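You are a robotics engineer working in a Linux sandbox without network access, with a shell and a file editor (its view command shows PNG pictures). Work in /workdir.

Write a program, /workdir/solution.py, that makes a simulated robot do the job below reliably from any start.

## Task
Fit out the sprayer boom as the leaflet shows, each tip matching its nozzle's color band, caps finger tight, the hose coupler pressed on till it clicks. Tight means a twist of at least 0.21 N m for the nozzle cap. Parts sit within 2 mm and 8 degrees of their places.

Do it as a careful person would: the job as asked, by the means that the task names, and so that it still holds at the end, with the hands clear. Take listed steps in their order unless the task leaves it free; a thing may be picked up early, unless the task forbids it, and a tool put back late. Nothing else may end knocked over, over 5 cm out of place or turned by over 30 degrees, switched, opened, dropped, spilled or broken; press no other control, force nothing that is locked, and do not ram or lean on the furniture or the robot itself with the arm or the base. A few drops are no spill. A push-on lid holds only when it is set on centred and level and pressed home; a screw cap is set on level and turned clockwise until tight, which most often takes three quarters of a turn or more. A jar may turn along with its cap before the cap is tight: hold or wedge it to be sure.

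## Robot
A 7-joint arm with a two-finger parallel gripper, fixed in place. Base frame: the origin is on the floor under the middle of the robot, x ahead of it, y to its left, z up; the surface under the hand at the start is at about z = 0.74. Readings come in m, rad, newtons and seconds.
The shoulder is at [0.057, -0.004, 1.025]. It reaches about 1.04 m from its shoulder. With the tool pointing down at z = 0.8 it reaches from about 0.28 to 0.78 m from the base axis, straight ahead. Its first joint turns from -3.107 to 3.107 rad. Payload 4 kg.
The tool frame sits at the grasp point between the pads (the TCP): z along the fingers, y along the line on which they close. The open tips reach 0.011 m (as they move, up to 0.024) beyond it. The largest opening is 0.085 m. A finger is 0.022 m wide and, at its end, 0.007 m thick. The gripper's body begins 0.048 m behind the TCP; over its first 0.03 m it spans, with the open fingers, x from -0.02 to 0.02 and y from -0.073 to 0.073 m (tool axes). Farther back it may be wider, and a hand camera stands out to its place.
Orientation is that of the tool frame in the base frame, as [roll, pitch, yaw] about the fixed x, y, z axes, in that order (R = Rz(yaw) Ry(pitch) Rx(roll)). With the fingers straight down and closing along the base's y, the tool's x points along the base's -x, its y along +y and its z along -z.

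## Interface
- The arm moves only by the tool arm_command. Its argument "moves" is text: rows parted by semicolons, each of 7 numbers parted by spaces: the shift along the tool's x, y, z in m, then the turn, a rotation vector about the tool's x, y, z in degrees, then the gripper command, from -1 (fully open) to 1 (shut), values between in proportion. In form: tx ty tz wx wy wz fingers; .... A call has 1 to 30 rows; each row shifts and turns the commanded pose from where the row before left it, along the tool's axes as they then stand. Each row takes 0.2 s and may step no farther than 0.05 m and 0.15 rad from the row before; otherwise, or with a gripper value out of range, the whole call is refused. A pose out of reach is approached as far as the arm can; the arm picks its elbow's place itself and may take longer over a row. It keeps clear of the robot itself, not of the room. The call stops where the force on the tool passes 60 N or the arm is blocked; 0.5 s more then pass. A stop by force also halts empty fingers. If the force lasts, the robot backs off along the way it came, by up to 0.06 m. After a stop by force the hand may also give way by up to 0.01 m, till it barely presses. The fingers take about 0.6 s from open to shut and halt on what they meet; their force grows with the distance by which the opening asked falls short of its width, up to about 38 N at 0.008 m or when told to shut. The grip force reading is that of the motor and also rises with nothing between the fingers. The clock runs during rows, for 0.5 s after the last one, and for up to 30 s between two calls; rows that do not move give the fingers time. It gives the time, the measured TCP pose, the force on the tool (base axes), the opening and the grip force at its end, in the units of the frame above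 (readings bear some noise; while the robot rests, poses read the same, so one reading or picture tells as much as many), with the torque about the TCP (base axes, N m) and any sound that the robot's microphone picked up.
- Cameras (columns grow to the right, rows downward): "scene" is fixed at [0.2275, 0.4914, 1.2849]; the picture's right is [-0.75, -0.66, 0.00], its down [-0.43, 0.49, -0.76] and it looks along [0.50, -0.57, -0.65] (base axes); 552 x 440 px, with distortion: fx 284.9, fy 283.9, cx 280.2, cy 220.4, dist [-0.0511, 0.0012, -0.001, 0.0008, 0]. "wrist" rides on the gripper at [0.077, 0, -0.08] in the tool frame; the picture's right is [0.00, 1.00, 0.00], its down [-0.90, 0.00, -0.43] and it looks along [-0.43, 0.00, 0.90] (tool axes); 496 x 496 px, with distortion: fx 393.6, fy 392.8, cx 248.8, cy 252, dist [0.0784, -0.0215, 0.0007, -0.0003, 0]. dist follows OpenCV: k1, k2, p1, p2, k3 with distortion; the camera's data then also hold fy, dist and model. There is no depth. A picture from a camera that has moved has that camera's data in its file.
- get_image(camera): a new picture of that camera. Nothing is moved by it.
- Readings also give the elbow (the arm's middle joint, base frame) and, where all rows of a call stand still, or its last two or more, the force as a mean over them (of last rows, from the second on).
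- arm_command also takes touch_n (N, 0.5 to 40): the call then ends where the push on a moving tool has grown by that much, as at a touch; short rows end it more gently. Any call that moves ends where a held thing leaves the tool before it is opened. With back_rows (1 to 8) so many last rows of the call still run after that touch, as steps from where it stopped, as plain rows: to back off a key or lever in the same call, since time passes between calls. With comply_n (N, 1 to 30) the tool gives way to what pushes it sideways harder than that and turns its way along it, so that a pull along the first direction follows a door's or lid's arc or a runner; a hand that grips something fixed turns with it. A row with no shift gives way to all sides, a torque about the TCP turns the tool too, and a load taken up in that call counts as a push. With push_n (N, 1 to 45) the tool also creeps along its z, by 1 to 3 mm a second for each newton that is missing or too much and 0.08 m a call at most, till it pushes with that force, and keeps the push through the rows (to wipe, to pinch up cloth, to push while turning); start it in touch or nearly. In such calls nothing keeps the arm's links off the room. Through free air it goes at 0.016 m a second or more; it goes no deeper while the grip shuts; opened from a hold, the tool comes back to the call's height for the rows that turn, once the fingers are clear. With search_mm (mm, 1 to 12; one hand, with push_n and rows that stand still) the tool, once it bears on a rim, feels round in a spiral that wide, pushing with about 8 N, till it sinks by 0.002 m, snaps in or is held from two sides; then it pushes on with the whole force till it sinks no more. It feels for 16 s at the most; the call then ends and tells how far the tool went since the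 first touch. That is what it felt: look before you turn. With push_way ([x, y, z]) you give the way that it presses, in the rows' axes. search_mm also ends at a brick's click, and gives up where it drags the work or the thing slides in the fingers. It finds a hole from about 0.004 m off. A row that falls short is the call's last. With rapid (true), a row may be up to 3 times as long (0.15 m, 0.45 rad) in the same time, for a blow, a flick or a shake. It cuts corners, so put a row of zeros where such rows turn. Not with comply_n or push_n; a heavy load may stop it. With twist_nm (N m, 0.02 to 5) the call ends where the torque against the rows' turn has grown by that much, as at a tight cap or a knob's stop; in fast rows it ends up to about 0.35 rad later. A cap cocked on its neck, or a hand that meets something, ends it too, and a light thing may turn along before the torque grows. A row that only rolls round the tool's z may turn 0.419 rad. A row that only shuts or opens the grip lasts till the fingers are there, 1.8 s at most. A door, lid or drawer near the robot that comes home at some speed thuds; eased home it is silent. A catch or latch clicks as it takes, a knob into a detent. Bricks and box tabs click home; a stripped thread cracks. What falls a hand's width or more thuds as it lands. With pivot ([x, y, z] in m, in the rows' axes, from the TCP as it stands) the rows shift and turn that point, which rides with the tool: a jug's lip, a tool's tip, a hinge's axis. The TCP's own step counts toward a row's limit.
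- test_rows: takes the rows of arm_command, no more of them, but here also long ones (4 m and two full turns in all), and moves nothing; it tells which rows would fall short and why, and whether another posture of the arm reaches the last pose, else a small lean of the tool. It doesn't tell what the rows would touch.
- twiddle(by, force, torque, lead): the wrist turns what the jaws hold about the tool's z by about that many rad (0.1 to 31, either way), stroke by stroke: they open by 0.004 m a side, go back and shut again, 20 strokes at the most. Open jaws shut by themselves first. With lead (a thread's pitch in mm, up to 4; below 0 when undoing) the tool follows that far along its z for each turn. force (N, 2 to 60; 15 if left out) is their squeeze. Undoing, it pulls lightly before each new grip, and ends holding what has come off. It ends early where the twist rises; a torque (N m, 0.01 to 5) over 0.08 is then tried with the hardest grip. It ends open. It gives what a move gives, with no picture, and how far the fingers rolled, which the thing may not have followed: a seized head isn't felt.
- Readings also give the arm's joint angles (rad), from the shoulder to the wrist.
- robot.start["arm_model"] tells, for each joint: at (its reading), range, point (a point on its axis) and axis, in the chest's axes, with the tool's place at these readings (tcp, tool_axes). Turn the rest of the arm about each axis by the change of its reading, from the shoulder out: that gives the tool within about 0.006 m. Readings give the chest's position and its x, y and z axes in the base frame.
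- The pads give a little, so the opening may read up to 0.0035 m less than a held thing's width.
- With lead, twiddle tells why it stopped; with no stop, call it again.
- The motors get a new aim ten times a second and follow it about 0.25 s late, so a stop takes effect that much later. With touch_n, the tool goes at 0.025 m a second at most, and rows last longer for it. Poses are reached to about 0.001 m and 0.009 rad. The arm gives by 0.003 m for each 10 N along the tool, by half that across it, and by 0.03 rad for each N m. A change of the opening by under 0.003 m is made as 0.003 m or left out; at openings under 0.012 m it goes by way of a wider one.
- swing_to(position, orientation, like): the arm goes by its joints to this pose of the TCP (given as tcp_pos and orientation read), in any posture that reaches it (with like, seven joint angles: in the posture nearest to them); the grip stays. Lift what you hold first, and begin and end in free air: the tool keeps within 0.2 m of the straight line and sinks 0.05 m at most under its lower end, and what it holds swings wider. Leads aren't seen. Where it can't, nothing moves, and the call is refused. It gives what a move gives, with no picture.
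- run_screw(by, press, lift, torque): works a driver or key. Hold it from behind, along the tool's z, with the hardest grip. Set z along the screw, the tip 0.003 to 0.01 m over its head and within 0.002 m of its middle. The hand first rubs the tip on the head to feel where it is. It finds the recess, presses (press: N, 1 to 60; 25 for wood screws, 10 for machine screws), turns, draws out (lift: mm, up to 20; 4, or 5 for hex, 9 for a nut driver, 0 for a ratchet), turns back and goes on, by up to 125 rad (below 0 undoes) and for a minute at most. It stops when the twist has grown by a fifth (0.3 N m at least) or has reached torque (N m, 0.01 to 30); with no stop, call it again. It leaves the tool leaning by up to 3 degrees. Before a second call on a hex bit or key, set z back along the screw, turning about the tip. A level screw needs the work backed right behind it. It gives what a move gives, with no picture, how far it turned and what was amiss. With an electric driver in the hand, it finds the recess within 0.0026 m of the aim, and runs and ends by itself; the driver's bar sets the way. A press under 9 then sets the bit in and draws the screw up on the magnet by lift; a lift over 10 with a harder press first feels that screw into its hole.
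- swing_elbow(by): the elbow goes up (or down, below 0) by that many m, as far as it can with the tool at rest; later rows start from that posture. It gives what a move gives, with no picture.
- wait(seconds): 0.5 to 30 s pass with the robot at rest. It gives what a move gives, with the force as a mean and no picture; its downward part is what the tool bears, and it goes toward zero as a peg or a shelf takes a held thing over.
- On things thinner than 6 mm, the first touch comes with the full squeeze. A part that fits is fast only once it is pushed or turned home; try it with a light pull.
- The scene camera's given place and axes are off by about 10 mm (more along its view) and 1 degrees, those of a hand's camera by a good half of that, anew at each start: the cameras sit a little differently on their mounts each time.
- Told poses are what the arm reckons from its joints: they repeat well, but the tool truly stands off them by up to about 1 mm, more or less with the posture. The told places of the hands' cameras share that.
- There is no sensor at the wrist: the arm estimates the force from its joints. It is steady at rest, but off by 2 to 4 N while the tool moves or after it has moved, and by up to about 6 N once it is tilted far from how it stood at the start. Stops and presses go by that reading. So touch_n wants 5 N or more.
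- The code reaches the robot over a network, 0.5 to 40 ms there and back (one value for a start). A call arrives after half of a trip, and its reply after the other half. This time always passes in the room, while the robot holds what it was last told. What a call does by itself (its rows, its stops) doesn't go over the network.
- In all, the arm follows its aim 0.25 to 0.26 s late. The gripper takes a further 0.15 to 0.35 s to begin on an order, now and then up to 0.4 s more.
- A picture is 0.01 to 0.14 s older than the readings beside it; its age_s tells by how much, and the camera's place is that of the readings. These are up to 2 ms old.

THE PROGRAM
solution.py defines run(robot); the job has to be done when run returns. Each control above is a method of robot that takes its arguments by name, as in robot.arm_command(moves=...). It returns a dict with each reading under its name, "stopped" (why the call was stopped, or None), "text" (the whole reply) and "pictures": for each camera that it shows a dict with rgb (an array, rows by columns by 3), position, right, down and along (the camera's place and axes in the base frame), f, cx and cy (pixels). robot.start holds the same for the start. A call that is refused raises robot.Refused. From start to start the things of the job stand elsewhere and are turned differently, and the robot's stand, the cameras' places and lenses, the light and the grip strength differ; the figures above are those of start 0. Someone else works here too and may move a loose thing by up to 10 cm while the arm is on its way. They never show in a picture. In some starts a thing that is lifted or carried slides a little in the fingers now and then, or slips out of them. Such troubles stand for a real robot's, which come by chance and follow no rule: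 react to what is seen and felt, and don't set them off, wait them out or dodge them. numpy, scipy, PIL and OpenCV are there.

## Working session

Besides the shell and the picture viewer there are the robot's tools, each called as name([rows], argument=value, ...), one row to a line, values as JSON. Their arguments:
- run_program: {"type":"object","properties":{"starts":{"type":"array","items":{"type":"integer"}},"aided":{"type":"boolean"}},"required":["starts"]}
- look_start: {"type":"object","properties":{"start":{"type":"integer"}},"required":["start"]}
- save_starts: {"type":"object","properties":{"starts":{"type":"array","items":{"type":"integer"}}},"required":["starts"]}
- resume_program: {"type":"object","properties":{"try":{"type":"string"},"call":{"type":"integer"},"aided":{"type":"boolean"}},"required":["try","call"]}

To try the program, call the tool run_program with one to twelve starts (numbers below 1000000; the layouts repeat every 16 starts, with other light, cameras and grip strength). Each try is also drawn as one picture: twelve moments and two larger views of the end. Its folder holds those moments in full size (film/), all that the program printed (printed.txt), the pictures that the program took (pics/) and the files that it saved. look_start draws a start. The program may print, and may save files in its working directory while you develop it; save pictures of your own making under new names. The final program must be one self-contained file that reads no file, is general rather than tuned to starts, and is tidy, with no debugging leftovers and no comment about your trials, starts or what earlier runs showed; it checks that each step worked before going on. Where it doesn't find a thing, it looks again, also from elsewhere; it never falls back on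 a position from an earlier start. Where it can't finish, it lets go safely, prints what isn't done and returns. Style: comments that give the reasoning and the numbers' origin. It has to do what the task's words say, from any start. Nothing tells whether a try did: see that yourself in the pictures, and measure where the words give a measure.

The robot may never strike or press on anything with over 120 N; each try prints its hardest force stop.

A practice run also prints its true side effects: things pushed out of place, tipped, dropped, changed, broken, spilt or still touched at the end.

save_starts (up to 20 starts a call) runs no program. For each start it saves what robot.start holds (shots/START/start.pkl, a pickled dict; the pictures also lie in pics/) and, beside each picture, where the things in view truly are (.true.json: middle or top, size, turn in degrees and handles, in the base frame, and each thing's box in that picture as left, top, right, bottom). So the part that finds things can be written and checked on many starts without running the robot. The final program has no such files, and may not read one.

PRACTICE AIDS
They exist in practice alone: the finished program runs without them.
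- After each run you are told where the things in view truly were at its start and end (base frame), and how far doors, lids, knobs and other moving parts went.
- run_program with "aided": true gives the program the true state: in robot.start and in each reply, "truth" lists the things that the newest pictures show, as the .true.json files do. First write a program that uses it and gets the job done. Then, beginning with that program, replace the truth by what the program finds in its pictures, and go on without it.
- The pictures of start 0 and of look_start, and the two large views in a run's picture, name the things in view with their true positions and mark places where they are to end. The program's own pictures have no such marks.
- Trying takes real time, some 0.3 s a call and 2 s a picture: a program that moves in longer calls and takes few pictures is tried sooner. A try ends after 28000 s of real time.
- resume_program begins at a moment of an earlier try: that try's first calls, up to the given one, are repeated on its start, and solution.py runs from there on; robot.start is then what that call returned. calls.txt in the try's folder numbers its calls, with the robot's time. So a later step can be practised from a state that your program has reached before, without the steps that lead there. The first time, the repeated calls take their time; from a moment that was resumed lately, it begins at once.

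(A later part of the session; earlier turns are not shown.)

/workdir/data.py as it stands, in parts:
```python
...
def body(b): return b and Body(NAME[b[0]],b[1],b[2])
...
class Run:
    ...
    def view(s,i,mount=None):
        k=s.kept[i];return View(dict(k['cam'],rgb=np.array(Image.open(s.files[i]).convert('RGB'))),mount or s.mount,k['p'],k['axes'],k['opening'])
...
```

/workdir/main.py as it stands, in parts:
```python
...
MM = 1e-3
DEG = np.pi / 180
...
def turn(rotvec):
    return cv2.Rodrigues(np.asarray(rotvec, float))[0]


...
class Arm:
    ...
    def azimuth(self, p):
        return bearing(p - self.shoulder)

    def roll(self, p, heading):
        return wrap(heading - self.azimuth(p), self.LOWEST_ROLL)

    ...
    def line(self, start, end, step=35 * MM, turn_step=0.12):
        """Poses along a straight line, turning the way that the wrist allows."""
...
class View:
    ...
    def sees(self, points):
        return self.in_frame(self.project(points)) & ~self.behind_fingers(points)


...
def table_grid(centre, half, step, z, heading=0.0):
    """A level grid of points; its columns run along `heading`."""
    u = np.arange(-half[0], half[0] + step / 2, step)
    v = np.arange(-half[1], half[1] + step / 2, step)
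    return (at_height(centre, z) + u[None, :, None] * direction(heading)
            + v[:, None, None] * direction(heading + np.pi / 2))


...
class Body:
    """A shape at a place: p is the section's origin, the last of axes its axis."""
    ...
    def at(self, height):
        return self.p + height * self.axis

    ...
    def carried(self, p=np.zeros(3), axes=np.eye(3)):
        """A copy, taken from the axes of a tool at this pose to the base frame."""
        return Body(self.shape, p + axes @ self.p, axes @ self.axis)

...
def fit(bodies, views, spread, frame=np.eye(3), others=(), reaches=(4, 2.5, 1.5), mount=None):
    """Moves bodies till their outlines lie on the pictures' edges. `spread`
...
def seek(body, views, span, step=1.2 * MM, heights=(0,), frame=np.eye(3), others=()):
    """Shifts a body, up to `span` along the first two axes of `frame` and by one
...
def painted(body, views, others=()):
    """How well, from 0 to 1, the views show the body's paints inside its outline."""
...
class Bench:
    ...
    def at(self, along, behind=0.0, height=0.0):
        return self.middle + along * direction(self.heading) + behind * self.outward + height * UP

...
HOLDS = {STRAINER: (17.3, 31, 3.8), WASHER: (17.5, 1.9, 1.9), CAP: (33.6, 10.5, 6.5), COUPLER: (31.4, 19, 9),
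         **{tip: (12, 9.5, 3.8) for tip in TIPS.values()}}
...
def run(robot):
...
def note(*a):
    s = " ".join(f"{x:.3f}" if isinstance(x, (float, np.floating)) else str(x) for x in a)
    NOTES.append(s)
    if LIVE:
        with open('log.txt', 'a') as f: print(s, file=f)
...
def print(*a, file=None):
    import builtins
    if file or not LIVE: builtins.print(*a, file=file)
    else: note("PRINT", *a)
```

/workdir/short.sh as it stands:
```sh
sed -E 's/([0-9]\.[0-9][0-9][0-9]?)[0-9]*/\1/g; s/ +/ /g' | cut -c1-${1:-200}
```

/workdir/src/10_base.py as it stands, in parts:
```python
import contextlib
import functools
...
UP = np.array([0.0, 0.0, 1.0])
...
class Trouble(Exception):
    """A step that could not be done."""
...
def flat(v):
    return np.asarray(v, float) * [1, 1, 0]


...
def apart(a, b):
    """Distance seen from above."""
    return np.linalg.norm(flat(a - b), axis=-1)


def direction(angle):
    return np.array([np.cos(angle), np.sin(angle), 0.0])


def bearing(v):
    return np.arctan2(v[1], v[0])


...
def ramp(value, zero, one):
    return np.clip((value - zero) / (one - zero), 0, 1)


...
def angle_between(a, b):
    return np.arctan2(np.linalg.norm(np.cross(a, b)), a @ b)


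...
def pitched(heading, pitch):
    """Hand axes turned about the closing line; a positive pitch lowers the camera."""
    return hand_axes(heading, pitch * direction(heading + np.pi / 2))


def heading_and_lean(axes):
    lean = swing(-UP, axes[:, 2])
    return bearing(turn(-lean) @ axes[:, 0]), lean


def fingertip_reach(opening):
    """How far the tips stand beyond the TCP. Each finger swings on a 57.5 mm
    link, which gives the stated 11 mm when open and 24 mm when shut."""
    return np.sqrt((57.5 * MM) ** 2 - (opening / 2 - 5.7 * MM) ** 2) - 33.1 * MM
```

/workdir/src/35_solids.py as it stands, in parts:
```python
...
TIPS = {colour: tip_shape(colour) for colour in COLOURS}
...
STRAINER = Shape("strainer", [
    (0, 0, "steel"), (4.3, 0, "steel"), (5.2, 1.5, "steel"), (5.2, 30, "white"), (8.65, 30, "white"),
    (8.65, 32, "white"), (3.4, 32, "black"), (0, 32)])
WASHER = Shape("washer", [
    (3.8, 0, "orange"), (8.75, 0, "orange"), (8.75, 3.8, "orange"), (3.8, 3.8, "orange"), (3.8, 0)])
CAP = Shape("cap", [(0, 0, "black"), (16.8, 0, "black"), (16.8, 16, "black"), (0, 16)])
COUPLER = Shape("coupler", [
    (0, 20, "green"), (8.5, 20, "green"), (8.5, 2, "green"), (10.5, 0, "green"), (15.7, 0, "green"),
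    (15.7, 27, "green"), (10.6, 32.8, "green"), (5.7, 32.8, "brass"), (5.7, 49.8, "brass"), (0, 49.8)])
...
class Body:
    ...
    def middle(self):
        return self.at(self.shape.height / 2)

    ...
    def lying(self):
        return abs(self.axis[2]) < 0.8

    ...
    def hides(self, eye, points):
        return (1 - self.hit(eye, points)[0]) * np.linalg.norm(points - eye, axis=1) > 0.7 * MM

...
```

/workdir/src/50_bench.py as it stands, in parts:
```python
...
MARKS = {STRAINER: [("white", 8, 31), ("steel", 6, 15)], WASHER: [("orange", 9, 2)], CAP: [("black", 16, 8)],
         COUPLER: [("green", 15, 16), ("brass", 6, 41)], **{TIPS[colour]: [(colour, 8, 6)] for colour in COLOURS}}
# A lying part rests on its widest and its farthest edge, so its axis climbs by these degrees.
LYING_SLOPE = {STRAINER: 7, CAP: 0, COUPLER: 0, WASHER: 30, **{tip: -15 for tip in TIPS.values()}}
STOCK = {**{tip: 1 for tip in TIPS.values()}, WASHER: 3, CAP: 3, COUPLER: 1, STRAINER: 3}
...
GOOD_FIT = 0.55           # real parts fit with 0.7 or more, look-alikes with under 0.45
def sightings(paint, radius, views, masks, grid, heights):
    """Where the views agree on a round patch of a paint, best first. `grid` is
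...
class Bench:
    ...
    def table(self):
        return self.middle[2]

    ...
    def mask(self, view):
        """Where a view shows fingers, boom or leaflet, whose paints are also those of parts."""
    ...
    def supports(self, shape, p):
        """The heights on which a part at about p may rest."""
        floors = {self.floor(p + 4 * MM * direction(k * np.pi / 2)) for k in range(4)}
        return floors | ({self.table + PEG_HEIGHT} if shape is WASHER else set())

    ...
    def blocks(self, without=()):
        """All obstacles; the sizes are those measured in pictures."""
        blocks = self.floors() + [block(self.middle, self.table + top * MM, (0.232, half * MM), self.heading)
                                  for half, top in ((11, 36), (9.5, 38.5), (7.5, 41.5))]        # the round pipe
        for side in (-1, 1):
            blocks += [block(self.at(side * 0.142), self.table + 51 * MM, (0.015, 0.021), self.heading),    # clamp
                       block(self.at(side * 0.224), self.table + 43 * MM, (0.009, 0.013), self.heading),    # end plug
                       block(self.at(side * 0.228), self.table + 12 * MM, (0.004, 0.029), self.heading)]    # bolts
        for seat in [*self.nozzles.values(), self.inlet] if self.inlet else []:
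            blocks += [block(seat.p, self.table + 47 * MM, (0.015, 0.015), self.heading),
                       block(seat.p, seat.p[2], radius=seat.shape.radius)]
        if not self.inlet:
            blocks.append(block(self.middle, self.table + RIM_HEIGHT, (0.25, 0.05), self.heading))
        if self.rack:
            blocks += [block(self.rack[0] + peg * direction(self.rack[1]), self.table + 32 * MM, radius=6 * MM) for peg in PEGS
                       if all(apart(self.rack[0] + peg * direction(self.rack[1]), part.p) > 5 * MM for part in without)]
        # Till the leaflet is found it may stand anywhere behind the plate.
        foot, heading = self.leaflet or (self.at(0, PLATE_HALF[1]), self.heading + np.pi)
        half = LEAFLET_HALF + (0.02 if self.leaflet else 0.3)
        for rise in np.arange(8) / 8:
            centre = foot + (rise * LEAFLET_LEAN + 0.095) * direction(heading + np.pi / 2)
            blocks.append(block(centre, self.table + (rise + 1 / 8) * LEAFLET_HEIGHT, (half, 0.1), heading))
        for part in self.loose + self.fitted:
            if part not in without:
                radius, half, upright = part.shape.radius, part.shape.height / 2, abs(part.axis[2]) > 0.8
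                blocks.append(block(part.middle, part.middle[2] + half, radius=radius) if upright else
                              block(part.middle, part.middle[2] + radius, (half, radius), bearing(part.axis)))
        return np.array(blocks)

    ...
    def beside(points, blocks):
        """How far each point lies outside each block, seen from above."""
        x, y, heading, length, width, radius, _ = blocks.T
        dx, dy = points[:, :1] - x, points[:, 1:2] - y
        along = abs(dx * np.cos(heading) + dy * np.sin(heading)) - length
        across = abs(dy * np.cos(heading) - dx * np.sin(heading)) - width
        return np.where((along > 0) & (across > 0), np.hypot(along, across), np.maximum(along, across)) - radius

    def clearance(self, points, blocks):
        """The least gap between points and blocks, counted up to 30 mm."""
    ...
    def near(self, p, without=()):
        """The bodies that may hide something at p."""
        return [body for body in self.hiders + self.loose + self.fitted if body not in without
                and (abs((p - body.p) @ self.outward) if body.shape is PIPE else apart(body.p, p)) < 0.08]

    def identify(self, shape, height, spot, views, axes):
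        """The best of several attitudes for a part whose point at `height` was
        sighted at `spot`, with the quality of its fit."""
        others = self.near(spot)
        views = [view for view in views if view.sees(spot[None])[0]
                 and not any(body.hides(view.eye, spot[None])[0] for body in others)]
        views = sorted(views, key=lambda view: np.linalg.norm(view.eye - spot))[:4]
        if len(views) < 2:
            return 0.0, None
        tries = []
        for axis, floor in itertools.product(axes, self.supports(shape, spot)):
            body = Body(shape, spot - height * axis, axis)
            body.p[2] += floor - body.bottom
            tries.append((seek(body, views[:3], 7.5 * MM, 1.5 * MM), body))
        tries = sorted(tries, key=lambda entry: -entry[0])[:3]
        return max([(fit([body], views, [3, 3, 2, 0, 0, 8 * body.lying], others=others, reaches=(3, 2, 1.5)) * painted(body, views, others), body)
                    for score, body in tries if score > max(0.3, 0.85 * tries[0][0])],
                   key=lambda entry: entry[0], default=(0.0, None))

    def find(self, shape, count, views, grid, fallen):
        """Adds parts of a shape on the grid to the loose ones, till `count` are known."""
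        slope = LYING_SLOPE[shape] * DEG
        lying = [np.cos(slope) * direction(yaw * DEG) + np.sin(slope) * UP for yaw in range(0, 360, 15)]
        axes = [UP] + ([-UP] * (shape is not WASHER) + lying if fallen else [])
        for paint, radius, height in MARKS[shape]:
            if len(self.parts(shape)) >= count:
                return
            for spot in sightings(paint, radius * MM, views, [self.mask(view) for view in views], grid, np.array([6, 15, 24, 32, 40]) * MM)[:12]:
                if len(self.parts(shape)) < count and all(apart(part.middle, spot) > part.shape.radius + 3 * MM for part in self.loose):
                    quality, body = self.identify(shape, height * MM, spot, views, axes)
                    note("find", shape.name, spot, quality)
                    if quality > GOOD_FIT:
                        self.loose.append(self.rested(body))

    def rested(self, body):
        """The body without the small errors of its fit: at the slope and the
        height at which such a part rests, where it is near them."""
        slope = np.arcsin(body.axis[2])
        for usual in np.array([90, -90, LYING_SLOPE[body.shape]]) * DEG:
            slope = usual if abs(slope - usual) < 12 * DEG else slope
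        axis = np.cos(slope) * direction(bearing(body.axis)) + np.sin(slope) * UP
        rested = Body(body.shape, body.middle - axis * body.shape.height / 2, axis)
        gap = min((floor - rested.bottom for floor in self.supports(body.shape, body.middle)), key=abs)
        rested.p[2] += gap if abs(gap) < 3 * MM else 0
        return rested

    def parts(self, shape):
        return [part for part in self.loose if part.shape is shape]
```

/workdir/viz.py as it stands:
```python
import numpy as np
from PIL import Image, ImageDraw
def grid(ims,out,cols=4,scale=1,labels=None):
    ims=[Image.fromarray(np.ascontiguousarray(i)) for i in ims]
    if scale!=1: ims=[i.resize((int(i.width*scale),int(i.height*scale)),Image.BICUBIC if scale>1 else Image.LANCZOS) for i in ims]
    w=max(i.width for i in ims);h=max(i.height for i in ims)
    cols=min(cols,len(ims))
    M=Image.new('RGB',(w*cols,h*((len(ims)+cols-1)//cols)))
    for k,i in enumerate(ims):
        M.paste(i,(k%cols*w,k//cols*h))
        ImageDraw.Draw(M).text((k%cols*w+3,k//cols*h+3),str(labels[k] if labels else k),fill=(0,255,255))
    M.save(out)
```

View /workdir/v/a.png

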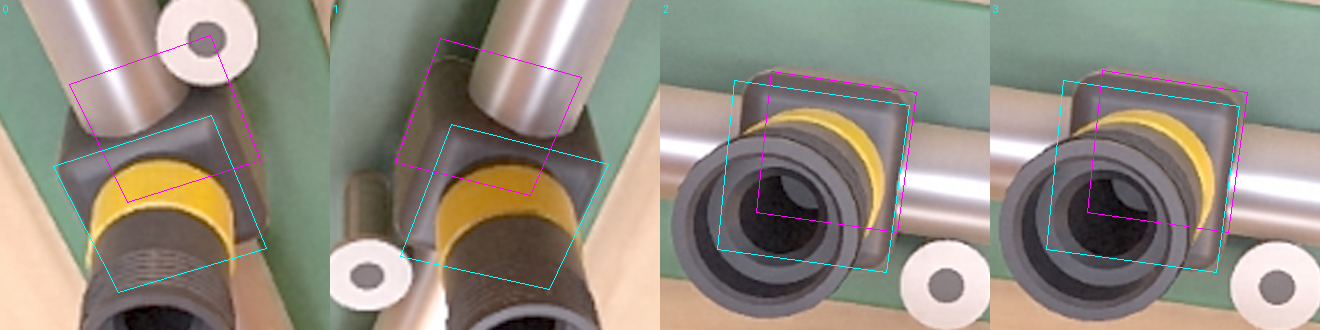

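```bash
cd /workdir && cat > t11.py <<'E'
from data import *
import collections
def meas(b,v):
    t=b.carried();q=fit([t],[v],[1,1,0,0,0,0],frame=v.axes);d=np.linalg.norm(t.p-b.p)*1e3
    return q*(d<1.5)
def go(name):
    r=Run(name);o=[];rng=np.random.default_rng(1)
    for st in r.stash:
        if st['tag']!='over': continue
        i=st['n']-1;v=r.view(i);b=body(st['held']).carried(v.p,v.axes);row=[meas(b,v)]
        v2=r.view(i-1);row.append(meas(body(st['held']).carried(v2.p,v2.axes),v2))
        for d in ([3,0,0],[-3,0,0],[0,0,4],[0,0,-4]):
            row.append(meas(Body(b.shape,b.p+v.axes@d*MM,b.axis),v))
        for a in (15,-15):
            h=HOLDS[b.shape][1]*MM;ax=turn(v.axes[:,1]*a*DEG)@b.axis;row.append(meas(Body(b.shape,b.at(h)-h*ax,ax),v))
        o.append((b.shape.name.split()[-1],f"{name[9:]}:{i}",row))
    return o
if __name__=='__main__':
    from multiprocessing import Pool
    D=collections.defaultdict(list)
    for o in Pool(2).imap(go,sys.argv[1:]):
        for x in o: D[x[0]].append(x[1:])
    for k in sorted(D):
        A=np.array([x[1] for x in D[k]]);print(k,len(A),'over',np.sort(A[:,0])[:6],np.median(A[:,0]),'lifted',np.sort(A[:,1])[:5],np.median(A[:,1]))
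        print('    fake 50%',np.median(A[:,2:],0),'90%',np.percentile(A[:,2:],90,axis=0))
E
OMP_NUM_THREADS=1 python t11.py 018_start0 018_start2 $(cd runs; ls -d 020*)
```

```text
cap 29 over [0.03 0.06 0.44 0.52 0.53 0.54] 0.5789473684210527 lifted [0.09 0.44 0.46 0.49 0.5 ] 0.5849056603773585
    fake 50% [0.   0.   0.   0.22 0.26 0.52] 90% [0.16 0.09 0.17 0.38 0.49 0.66]
coupler 9 over [0.41 0.42 0.51 0.62 0.65 0.71] 0.6464646464646465 lifted [0.52 0.55 0.63 0.67 0.67] 0.673469387755102
    fake 50% [0.23 0.23 0.18 0.24 0.32 0.28] 90% [0.29 0.33 0.2  0.35 0.44 0.4 ]
strainer 30 over [0.6  0.78 0.79 0.8  0.8  0.81] 0.8898989898989899 lifted [0.67 0.69 0.75 0.76 0.8 ] 0.8714285714285714
    fake 50% [0.28 0.37 0.34 0.5  0.47 0.59] 90% [0.42 0.6  0.47 0.62 0.55 0.77]
tip 30 over [0.45 0.48 0.48 0.53 0.69 0.74] 0.90625 lifted [0.38 0.55 0.58 0.63 0.67] 0.947741935483871
    fake 50% [0.07 0.07 0.03 0.24 0.42 0.4 ] 90% [0.18 0.35 0.15 0.3  0.54 0.55]
washer 30 over [0.49 0.53 0.54 0.55 0.56 0.57] 0.7440476190476191 lifted [0.49 0.51 0.58 0.59 0.59] 0.7142375168690958
    fake 50% [0.   0.   0.04 0.   0.42 0.55] 90% [0.09 0.22 0.13 0.27 0.54 0.73]
```

```bash
cd /workdir && cp -r src src_old1 && python - <<'E'
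import re
def sub(f,a,b,n=1):
    s=open(f).read();assert s.count(a)>=1,(f,a);open(f,'w').write(s.replace(a,b) if n==0 else s.replace(a,b,n))
sub('src/35_solids.py','return abs(self.axis[2]) < 0.8','return abs(self.axis[2]) < np.cos(10 * DEG)')
f='src/50_bench.py'
sub(f,'(0.015, 0.015), self.heading),','(0.015, 0.0175), self.heading),     # saddle')
sub(f,'WASHER: 30,','WASHER: 0,')
s=open(f).read()
a=s.index('    def identify(');b=s.index('    def rested(')
s=s[:a]+'''    def identify(self, shape, height, spot, views, axes):
        """The best of several attitudes for a part whose point at `height` was
        sighted at `spot`, with the quality of its fit."""
        others = self.near(spot)
        views = [view for view in views if view.sees(spot[None])[0]
                 and not any(body.hides(view.eye, spot[None])[0] for body in others)]
        views = sorted(views, key=lambda view: np.linalg.norm(view.eye - spot))[:4]
        if len(views) < 2:
            return 0.0, None
        tries = []
        for axis, floor in itertools.product(axes, self.supports(shape, spot)):
            body = Body(shape, spot - height * axis, axis)
            body.p[2] += floor - body.bottom
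            tries.append((seek(body, views[:3], 7.5 * MM, 1.5 * MM), body))
        tries.sort(key=lambda entry: -entry[0])
        best = (0.0, None)
        for score, body in tries[:3]:
            if score > max(0.3, 0.85 * tries[0][0]):
                spread = [3, 3, 2] + [8 * body.lying] * 3
                quality = fit([body], views, spread, others=others, reaches=(3, 2, 1.5)) * painted(body, views, others)
                best = max(best, (quality, body), key=lambda entry: entry[0])
        return best

    def find(self, shape, count, views, grid, slopes):
        """Adds parts of a shape on the grid to the loose ones, and returns whether
        `count` are known then. Their axes may climb by any of `slopes` degrees."""
        axes = [np.cos(slope) * direction(yaw) + np.sin(slope) * UP for slope in np.array(slopes) * DEG
                for yaw in np.linspace(0, 2 * np.pi, int(23 * np.cos(slope)) + 1, endpoint=False)]
        masks = [self.mask(view) for view in views]
        for paint, radius, height in MARKS[shape]:
            for spot in sightings(paint, radius * MM, views, masks, grid, np.array([6, 15, 24, 32, 40]) * MM)[:12]:
                if all(apart(part.middle, spot) > part.shape.radius + 3 * MM for part in self.loose):
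                    quality, body = self.identify(shape, height * MM, spot, views, axes)
                    note("find", shape.name, spot, quality, body and body.axis)
                    if quality > GOOD_FIT:
                        self.loose.append(self.rested(body))
                        if len(self.parts(shape)) >= count:
                            return True
        return False

'''+s[b:]
open(f,'w').write(s)
E
cat > src/60_plan.py <<'E'


# ------------------------------------------------------------------- grips

# Cross sections (z, x from, x to, y from, y to) in mm: of a finger, from the
# middle of its pad's tip edge, and of the hand with its camera, from the TCP.
FINGER = [(0, -11, 11, 0, 8), (-8, -11, 11, 0, 13), (-36, -13, 13, 0, 27), (-38, -19.5, 19.5, 0, 28),
          (-50, -20, 20, 0, 34)]
HAND = [(-28, -22, 22, -58, 58), (-46, -24, 24, -77, 77), (-75, -26, 26, -78, 78), (-83, -68, 52, -72, 72),
        (-135, -68, 102, -55, 55), (-200, -58, 102, -58, 58), (-340, -60, 60, -60, 60)]
CAMERA = [(-60, 24, 128, -38, 38), (-140, 24, 128, -54, 54)]

# Where a part is gripped, in mm: its width, the height on it, and how far
# behind the fingertips that point lies. The pads do not fit into a nozzle, so
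# small parts are held by the very tips: half of a washer is in before it is let go.
HOLDS = {STRAINER: (17.3, 31, 3.8), WASHER: (17.5, 2.9, 1.0), CAP: (33.6, 10.5, 6.5), COUPLER: (31.4, 19, 9),
         **{tip: (12, 9.5, 3.8) for tip in TIPS.values()}}
# The body of a fallen tip lies too near the table, so that is taken by its collar.
FALLEN_HOLDS = {**HOLDS, WASHER: (17.5, 1.9, 2.5), **{tip: (17.6, 1.15, 3) for tip in TIPS.values()}}
HOVER = 50 * MM           # from this far above, a part or seat is in sight and out of the fingers' shadow
HEADING_STEP = 5 * DEG


def skin(sections, step):
    """Points about `step` mm apart on the first section and the sides."""
    sections = np.array(sections, float)
    points = []
    for a, b in zip(sections, sections[1:]):
        for z, x0, x1, y0, y1 in np.linspace(a, b, int((a[0] - b[0]) / (1.5 * step)) + 1, endpoint=False):
            xs, ys = (np.linspace(low, high, int((high - low) / step) + 2) for low, high in ((x0, x1), (y0, y1)))
            points += [(x, y, z) for x in xs for y in ys if z == sections[0, 0] or x in (x0, x1) or y in (y0, y1)]
    return np.array(points) * MM


@functools.lru_cache(maxsize=None)
def hand_points(opening):
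    finger = skin(FINGER, 6) + [0, opening / 2, fingertip_reach(opening)]
    return np.concatenate([finger, finger * [1, -1, 1], skin(CAMERA, 18), skin(HAND, 18)])


def cheapest(options):
    return min(filter(None, options), key=lambda option: option.cost, default=None)


class Grip:
    """A way to hold a part: with the part upright, the hand is pitched by
    `pitch`, and the gripped point lies `offset` from the pads' middle line."""

    def __init__(self, part, pitch, offset):
        self.width, height, depth = np.array((HOLDS if part.axis[2] > 0.7 else FALLEN_HOLDS)[part.shape]) * MM
        self.point = np.array([offset, 0, fingertip_reach(self.width) - depth])
        axis = pitched(0, pitch).T @ UP
        self.part = Body(part.shape, self.point - height * axis, axis)      # in tool axes

    @property
    def pitch(self):
        return np.arctan2(-self.part.axis[0], -self.part.axis[2])

    def fits(self):
        """Whether the pads stay off any collar that is wider than the grip."""
        across = np.outer(np.linspace(-1, 1, 9), np.cross(self.part.axis, [0, 1, 0]))
        for radius, height in self.part.shape.section:
            if 2 * radius > self.width + MM:
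                chord = self.part.at(height) + across * np.sqrt(radius ** 2 - self.width ** 2 / 4)
                if np.any((abs(chord[:, 0]) < 12 * MM) & (chord[:, 2] < fingertip_reach(self.width) + 0.8 * MM)):
                    return False
        return True

    def pose(self, body, heading):
        """The tool's pose when the part is where `body` is."""
        axes = body.carried().axes @ pitched(heading, self.pitch)
        return body.p - axes @ self.part.p, axes


class Stance:
    """The hand at a part: where it takes it or lets it go, `lift` above its place."""

    def __init__(self, grip, body, heading, opening, lift, cost):
        self.grip, self.body, self.heading = grip, body, heading
        self.opening, self.lift, self.cost = opening, lift, cost

    def pose(self, above=0.0):
        p, axes = self.grip.pose(self.body, self.heading)
        return p + (self.lift + above) * UP, axes


Transfer = collections.namedtuple("Transfer", "cost take give")


class Planner:
    """Chooses grips that the arm can reach and that keep the hand off everything
    else. A cost of 1 weighs as much as leaning the hand by 15 degrees."""

    def __init__(self, arm, bench, mount):
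        self.arm, self.bench, self.mount = arm, bench, mount
        self.blocked = []     # poses on the way to which the hand met something

    def stances(self, grip, body, giving=False, seat=None, without=()):
        """For each heading, clockwise through the wrist's range, a stance or None.
        When `giving`, the hand stays as much higher as its pads need to clear
        the table or the `seat`."""
        arm, bench = self.arm, self.bench
        floor = bench.floor(body.middle)
        blocks = bench.blocks([body, *without])
        blocks = blocks[blocks[:, 6] > floor + MM]
        own = apart(blocks[:, :3], seat.p) < 3 * MM if seat else np.zeros(len(blocks), bool)
        blocks, below = blocks[~own], blocks[own]
        if body.lying:
            headings = bearing(body.axis) + np.array([0, np.pi])        # the pads close level
        else:
            headings = arm.azimuth(body.p) + np.arange(36, -36, -1) * HEADING_STEP
        for heading in headings:
            p, axes = grip.pose(body, heading)
            ease = min(arm.ease(p, axes), arm.ease(p + HOVER * UP, axes))
            shut = p + hand_points(grip.width) @ axes.T
            lift = max(0, floor + 0.7 * MM - shut[:, 2].min())
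            if ease < 0 or lift > 8 * MM * giving:
                yield None
                continue
            lift = (below[:, 6] + 0.2 * MM - shut[:, 2:])[bench.beside(shut, below) < 0.5 * MM].max(initial=lift)
            eye = p + axes @ self.mount.place + HOVER * UP
            hidden = not giving and any(other.hides(eye, body.middle[None])[0] for other in bench.near(body.p, [body]))
            likeness = sum(ramp(np.linalg.norm(p - q) / 0.03 + np.linalg.norm(axes - turned), 1.5, 0)
                           for q, turned in self.blocked)
            cost = (1.5 * (1 - ease) + 2 * hidden + 2 * likeness + lift / (3 * MM)
                    + 0.1 * abs(arm.roll(p, heading_and_lean(axes)[0])))
            options = []
            # A narrower opening is the last resort in a tight place.
            for spare, penalty in ((12 * MM, 0), (7 * MM, 0.6), (4 * MM, 1.5)):
                gap = bench.clearance(p + lift * UP + hand_points(grip.width + spare) @ axes.T, blocks)
                if gap > 0:
                    tight = 3 * ramp(gap, 10 * MM, 0) ** 2 + 2 * ramp(gap, 2 * MM, 0)
                    options.append(Stance(grip, body, heading, grip.width + spare, lift, cost + penalty + tight))
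                if not -4 * MM < gap < 6 * MM:
                    break
            yield cheapest(options)

    def transfer(self, part, goal, seat=None, without=()):
        """The easiest Transfer of a part to a goal, or None. The hand leans by
        55 degrees at most: beyond that its body meets the table."""
        tilts = np.array([angle_between(UP, body.axis) for body in (part, goal)])
        pitches = tilts.mean() + np.arange(-55, 56, 5) * DEG
        best = None
        for pitch in sorted(pitches[pitches > -DEG], key=lambda pitch: abs(pitch - tilts).max()):
            lean = abs(pitch - tilts).max()
            if lean > 56 * DEG:
                break
            for offset, side in itertools.product((0, 5, -5, 7.5, -7.5, 9.3, -9.3), (-1, 1) if pitch > DEG else (1,)):
                grip = Grip(part, side * pitch, offset * MM)
                cost = lean / (15 * DEG) + (abs(offset) / 8) ** 3
                take = (not best or cost < best.cost) and grip.fits() and cheapest(self.stances(grip, part, without=without))
                give = take and cheapest(self.stances(grip, goal, True, seat, [part, *without]))
                best = cheapest([best, give and Transfer(cost + take.cost + give.cost, take, give)])
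        return best

    def free_spots(self):
        """Places on the table before the boom, the roomiest and easiest to reach first."""
        bench = self.bench
        spots = table_grid(bench.at(0, -0.14), (0.2, 0.06), 0.02, bench.table, bench.heading).reshape(-1, 3)
        room = np.minimum(bench.beside(spots, bench.blocks()).min(axis=1), 0.09)
        order = np.argsort(0.1 * abs(apart(spots, self.arm.shoulder) - 0.5) - room)
        chosen = []
        for spot in spots[order][room[order] > 0.035]:
            if all(apart(spot, other) > 0.07 for other in chosen):
                chosen.append(spot)
        return chosen[:3]

    def detour(self, part, goal, seat):
        """A Transfer to a free spot, or None. There the part is stood on its
        foot; else let go at a slant from which it rights itself, which the
        slim strainer does not; else laid down so that it can be taken anew."""
        slopes = [90] + [65] * (part.shape is not STRAINER) + [LYING_SLOPE[part.shape]]
        for slope, spot in itertools.product(np.array(slopes) * DEG, self.free_spots()):
            options = []
            for yaw in np.arange(0, 360 if slope < 80 * DEG else 1, 30) * DEG:
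                rest = Body(part.shape, spot, np.cos(slope) * direction(yaw) + np.sin(slope) * UP)
                rest.p += flat(spot - rest.middle) + (spot[2] - rest.bottom) * UP
                first = self.transfer(part, rest)
                if first and slope < 45 * DEG:
                    second = self.transfer(rest, goal, seat, [part])
                    first = second and first._replace(cost=second.cost + first.cost / 2)
                options.append(first)
            if any(options):
                return cheapest(options)
        return None

    def stroke(self, cap, nozzle):
        """The run of stances for the best clockwise stroke on a cap."""
        runs = []
        for pitch in np.array([0, -10, 10, -20, 20, -28, 28, -35]) * DEG:
            stances = self.stances(Grip(cap, pitch, 0), cap, True, nozzle)
            groups = itertools.groupby(stances, lambda stance: bool(stance) and stance.cost < 2.2)
            runs += [list(run) for usable, run in groups if usable]
        if not runs:
            raise Trouble("there is no room to turn the cap")
        return max(runs, key=lambda run: len(run) / (1 + abs(run[0].grip.pitch) / (30 * DEG)))
E
sed -i 's/^import contextlib/import collections\nimport contextlib/' src/10_base.py
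grep -h "stroke" runs/020_start*/log.txt | sort | uniq -c | sort -rn | head -20; grep -h "cap set" runs/02[0]_start*/log.txt | sh short.sh | head -30; grep -h "turns.* 2 \[" runs/0{18,20}_start*/log.txt | awk '{printf "%s ",$2}'; grep -h "snap" runs/020_start*/log.txt | head -3; grep -h "coupler set" runs/020_start*/log.txt | sh short.sh
```

```text
     13   stroke -0.000 61
      2   stroke -10.000 35
      2   stroke -10.000 27
      1   stroke -28.000 25
      1   stroke -28.000 21
      1   stroke -20.000 29
      1   stroke -10.000 61
      1   stroke -10.000 33
      1   stroke -10.000 25
 cap set [ 0.151 -0.196 0.160] [ 0. -0.1 0.7]
 cap set [0.106 0.077 0.392] [-0.9 2.4 3.5]
 cap set [ 0.512 -0.618 0.748] [-1.5 1.1 5.9]
 cap set [ 0.788 0.098 -0.003] [1.9 0.1 2.6]
 cap set [-0.242 0.123 0.513] [-2.4 -0.9 5.9]
 cap set [-0.171 -0.07 -0.003] [ 0.1 -2.2 3.9]
 cap set [ 0.537 0.064 -0.270] [-1.2 -1.5 5.3]
 cap set [0.162 0.099 0.315] [-0.6 0.3 4.6]
 cap set [-0.528 -0.262 0.660] [-1.4 -1. 5.1]
 cap set [-0.142 0.009 0.495] [0.8 0.1 5.7]
 cap set [-0.599 0.071 0.553] [-0.6 0.3 6.2]
 cap set [-0.379 -0.096 0.560] [-1.9 1.5 3.8]
 cap set [0.100 0.045 0.578] [-2.1 -2.1 2.3]
 cap set [0.160 0.059 0.486] [-3. -0.4 6. ]
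 cap set [-0.026 0.096 0.130] [-4.3 -1. 5.5]
 cap set [ 1.066 0.235 -0.842] [-0.8 0.5 3.1]
 cap set [0.315 0.054 0.281] [-1. 0.2 0.1]
 cap set [-0.03 -0.034 7.371 ] [-1.2 -2. 1. ]
 cap set [0.116 0.432 0.342] [ 0.2 -3.1 6.1]
 cap set [0.090 0.140 0.470] [ 1.4 -0.7 3. ]
 cap set [0.444 0.012 0.895 ] [ 2.1 -1.7 3.1]
 cap set [ 0.111 -0.021 -3.712] [ 0.3 2.3 -1.6]
 cap set [-0.019 0.020 0.169] [-1.6 -0.2 6. ]
 cap set [0.303 0.113 0.843] [-3.1 -0.1 6. ]
3.179 3.091 3.260 3.224 2.994 3.026 3.242 3.267 3.117 3.224 3.176 3.108 3.112 3.111 3.009 3.164 3.176 2.979 3.279 3.111 3.208 3.139 3.542 3.223 3.204 3.101 3.211 3.240   press [-0.3688  0.4238  1.0412] [-15.    3.   27.5] snap
  press [ 1.3013 -0.9654  1.4861] [-17.5  -0.1  30.8] snap
  press [0.089  0.0708 0.6114] [-5.9  1.5 27.5] snap
 coupler set [ 0.299 -0.462 1.917] [-0.9 -0.3 4.6] None
 coupler set [0.423 0.176 1.655] [-3. -0.6 6.4] None
 coupler set [0.746 0.031 1.569] [-1.4 2. 4.4] None
 coupler set [ 0.266 -0.603 1.567] [-0.1 -0.2 6.3] None
 coupler set [0.192 0.041 2.194] [-4.5 0.4 9.7] None
 coupler set [ 1.020 -0.242 2.632] [-3.1 -3.7 7.3] None
 coupler set [0.079 0.162 1.587] [ 0.4 -2.7 11.8] None
 coupler set [-0.209 0.571 1.563] [-8. 5.8 9. ] None
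```

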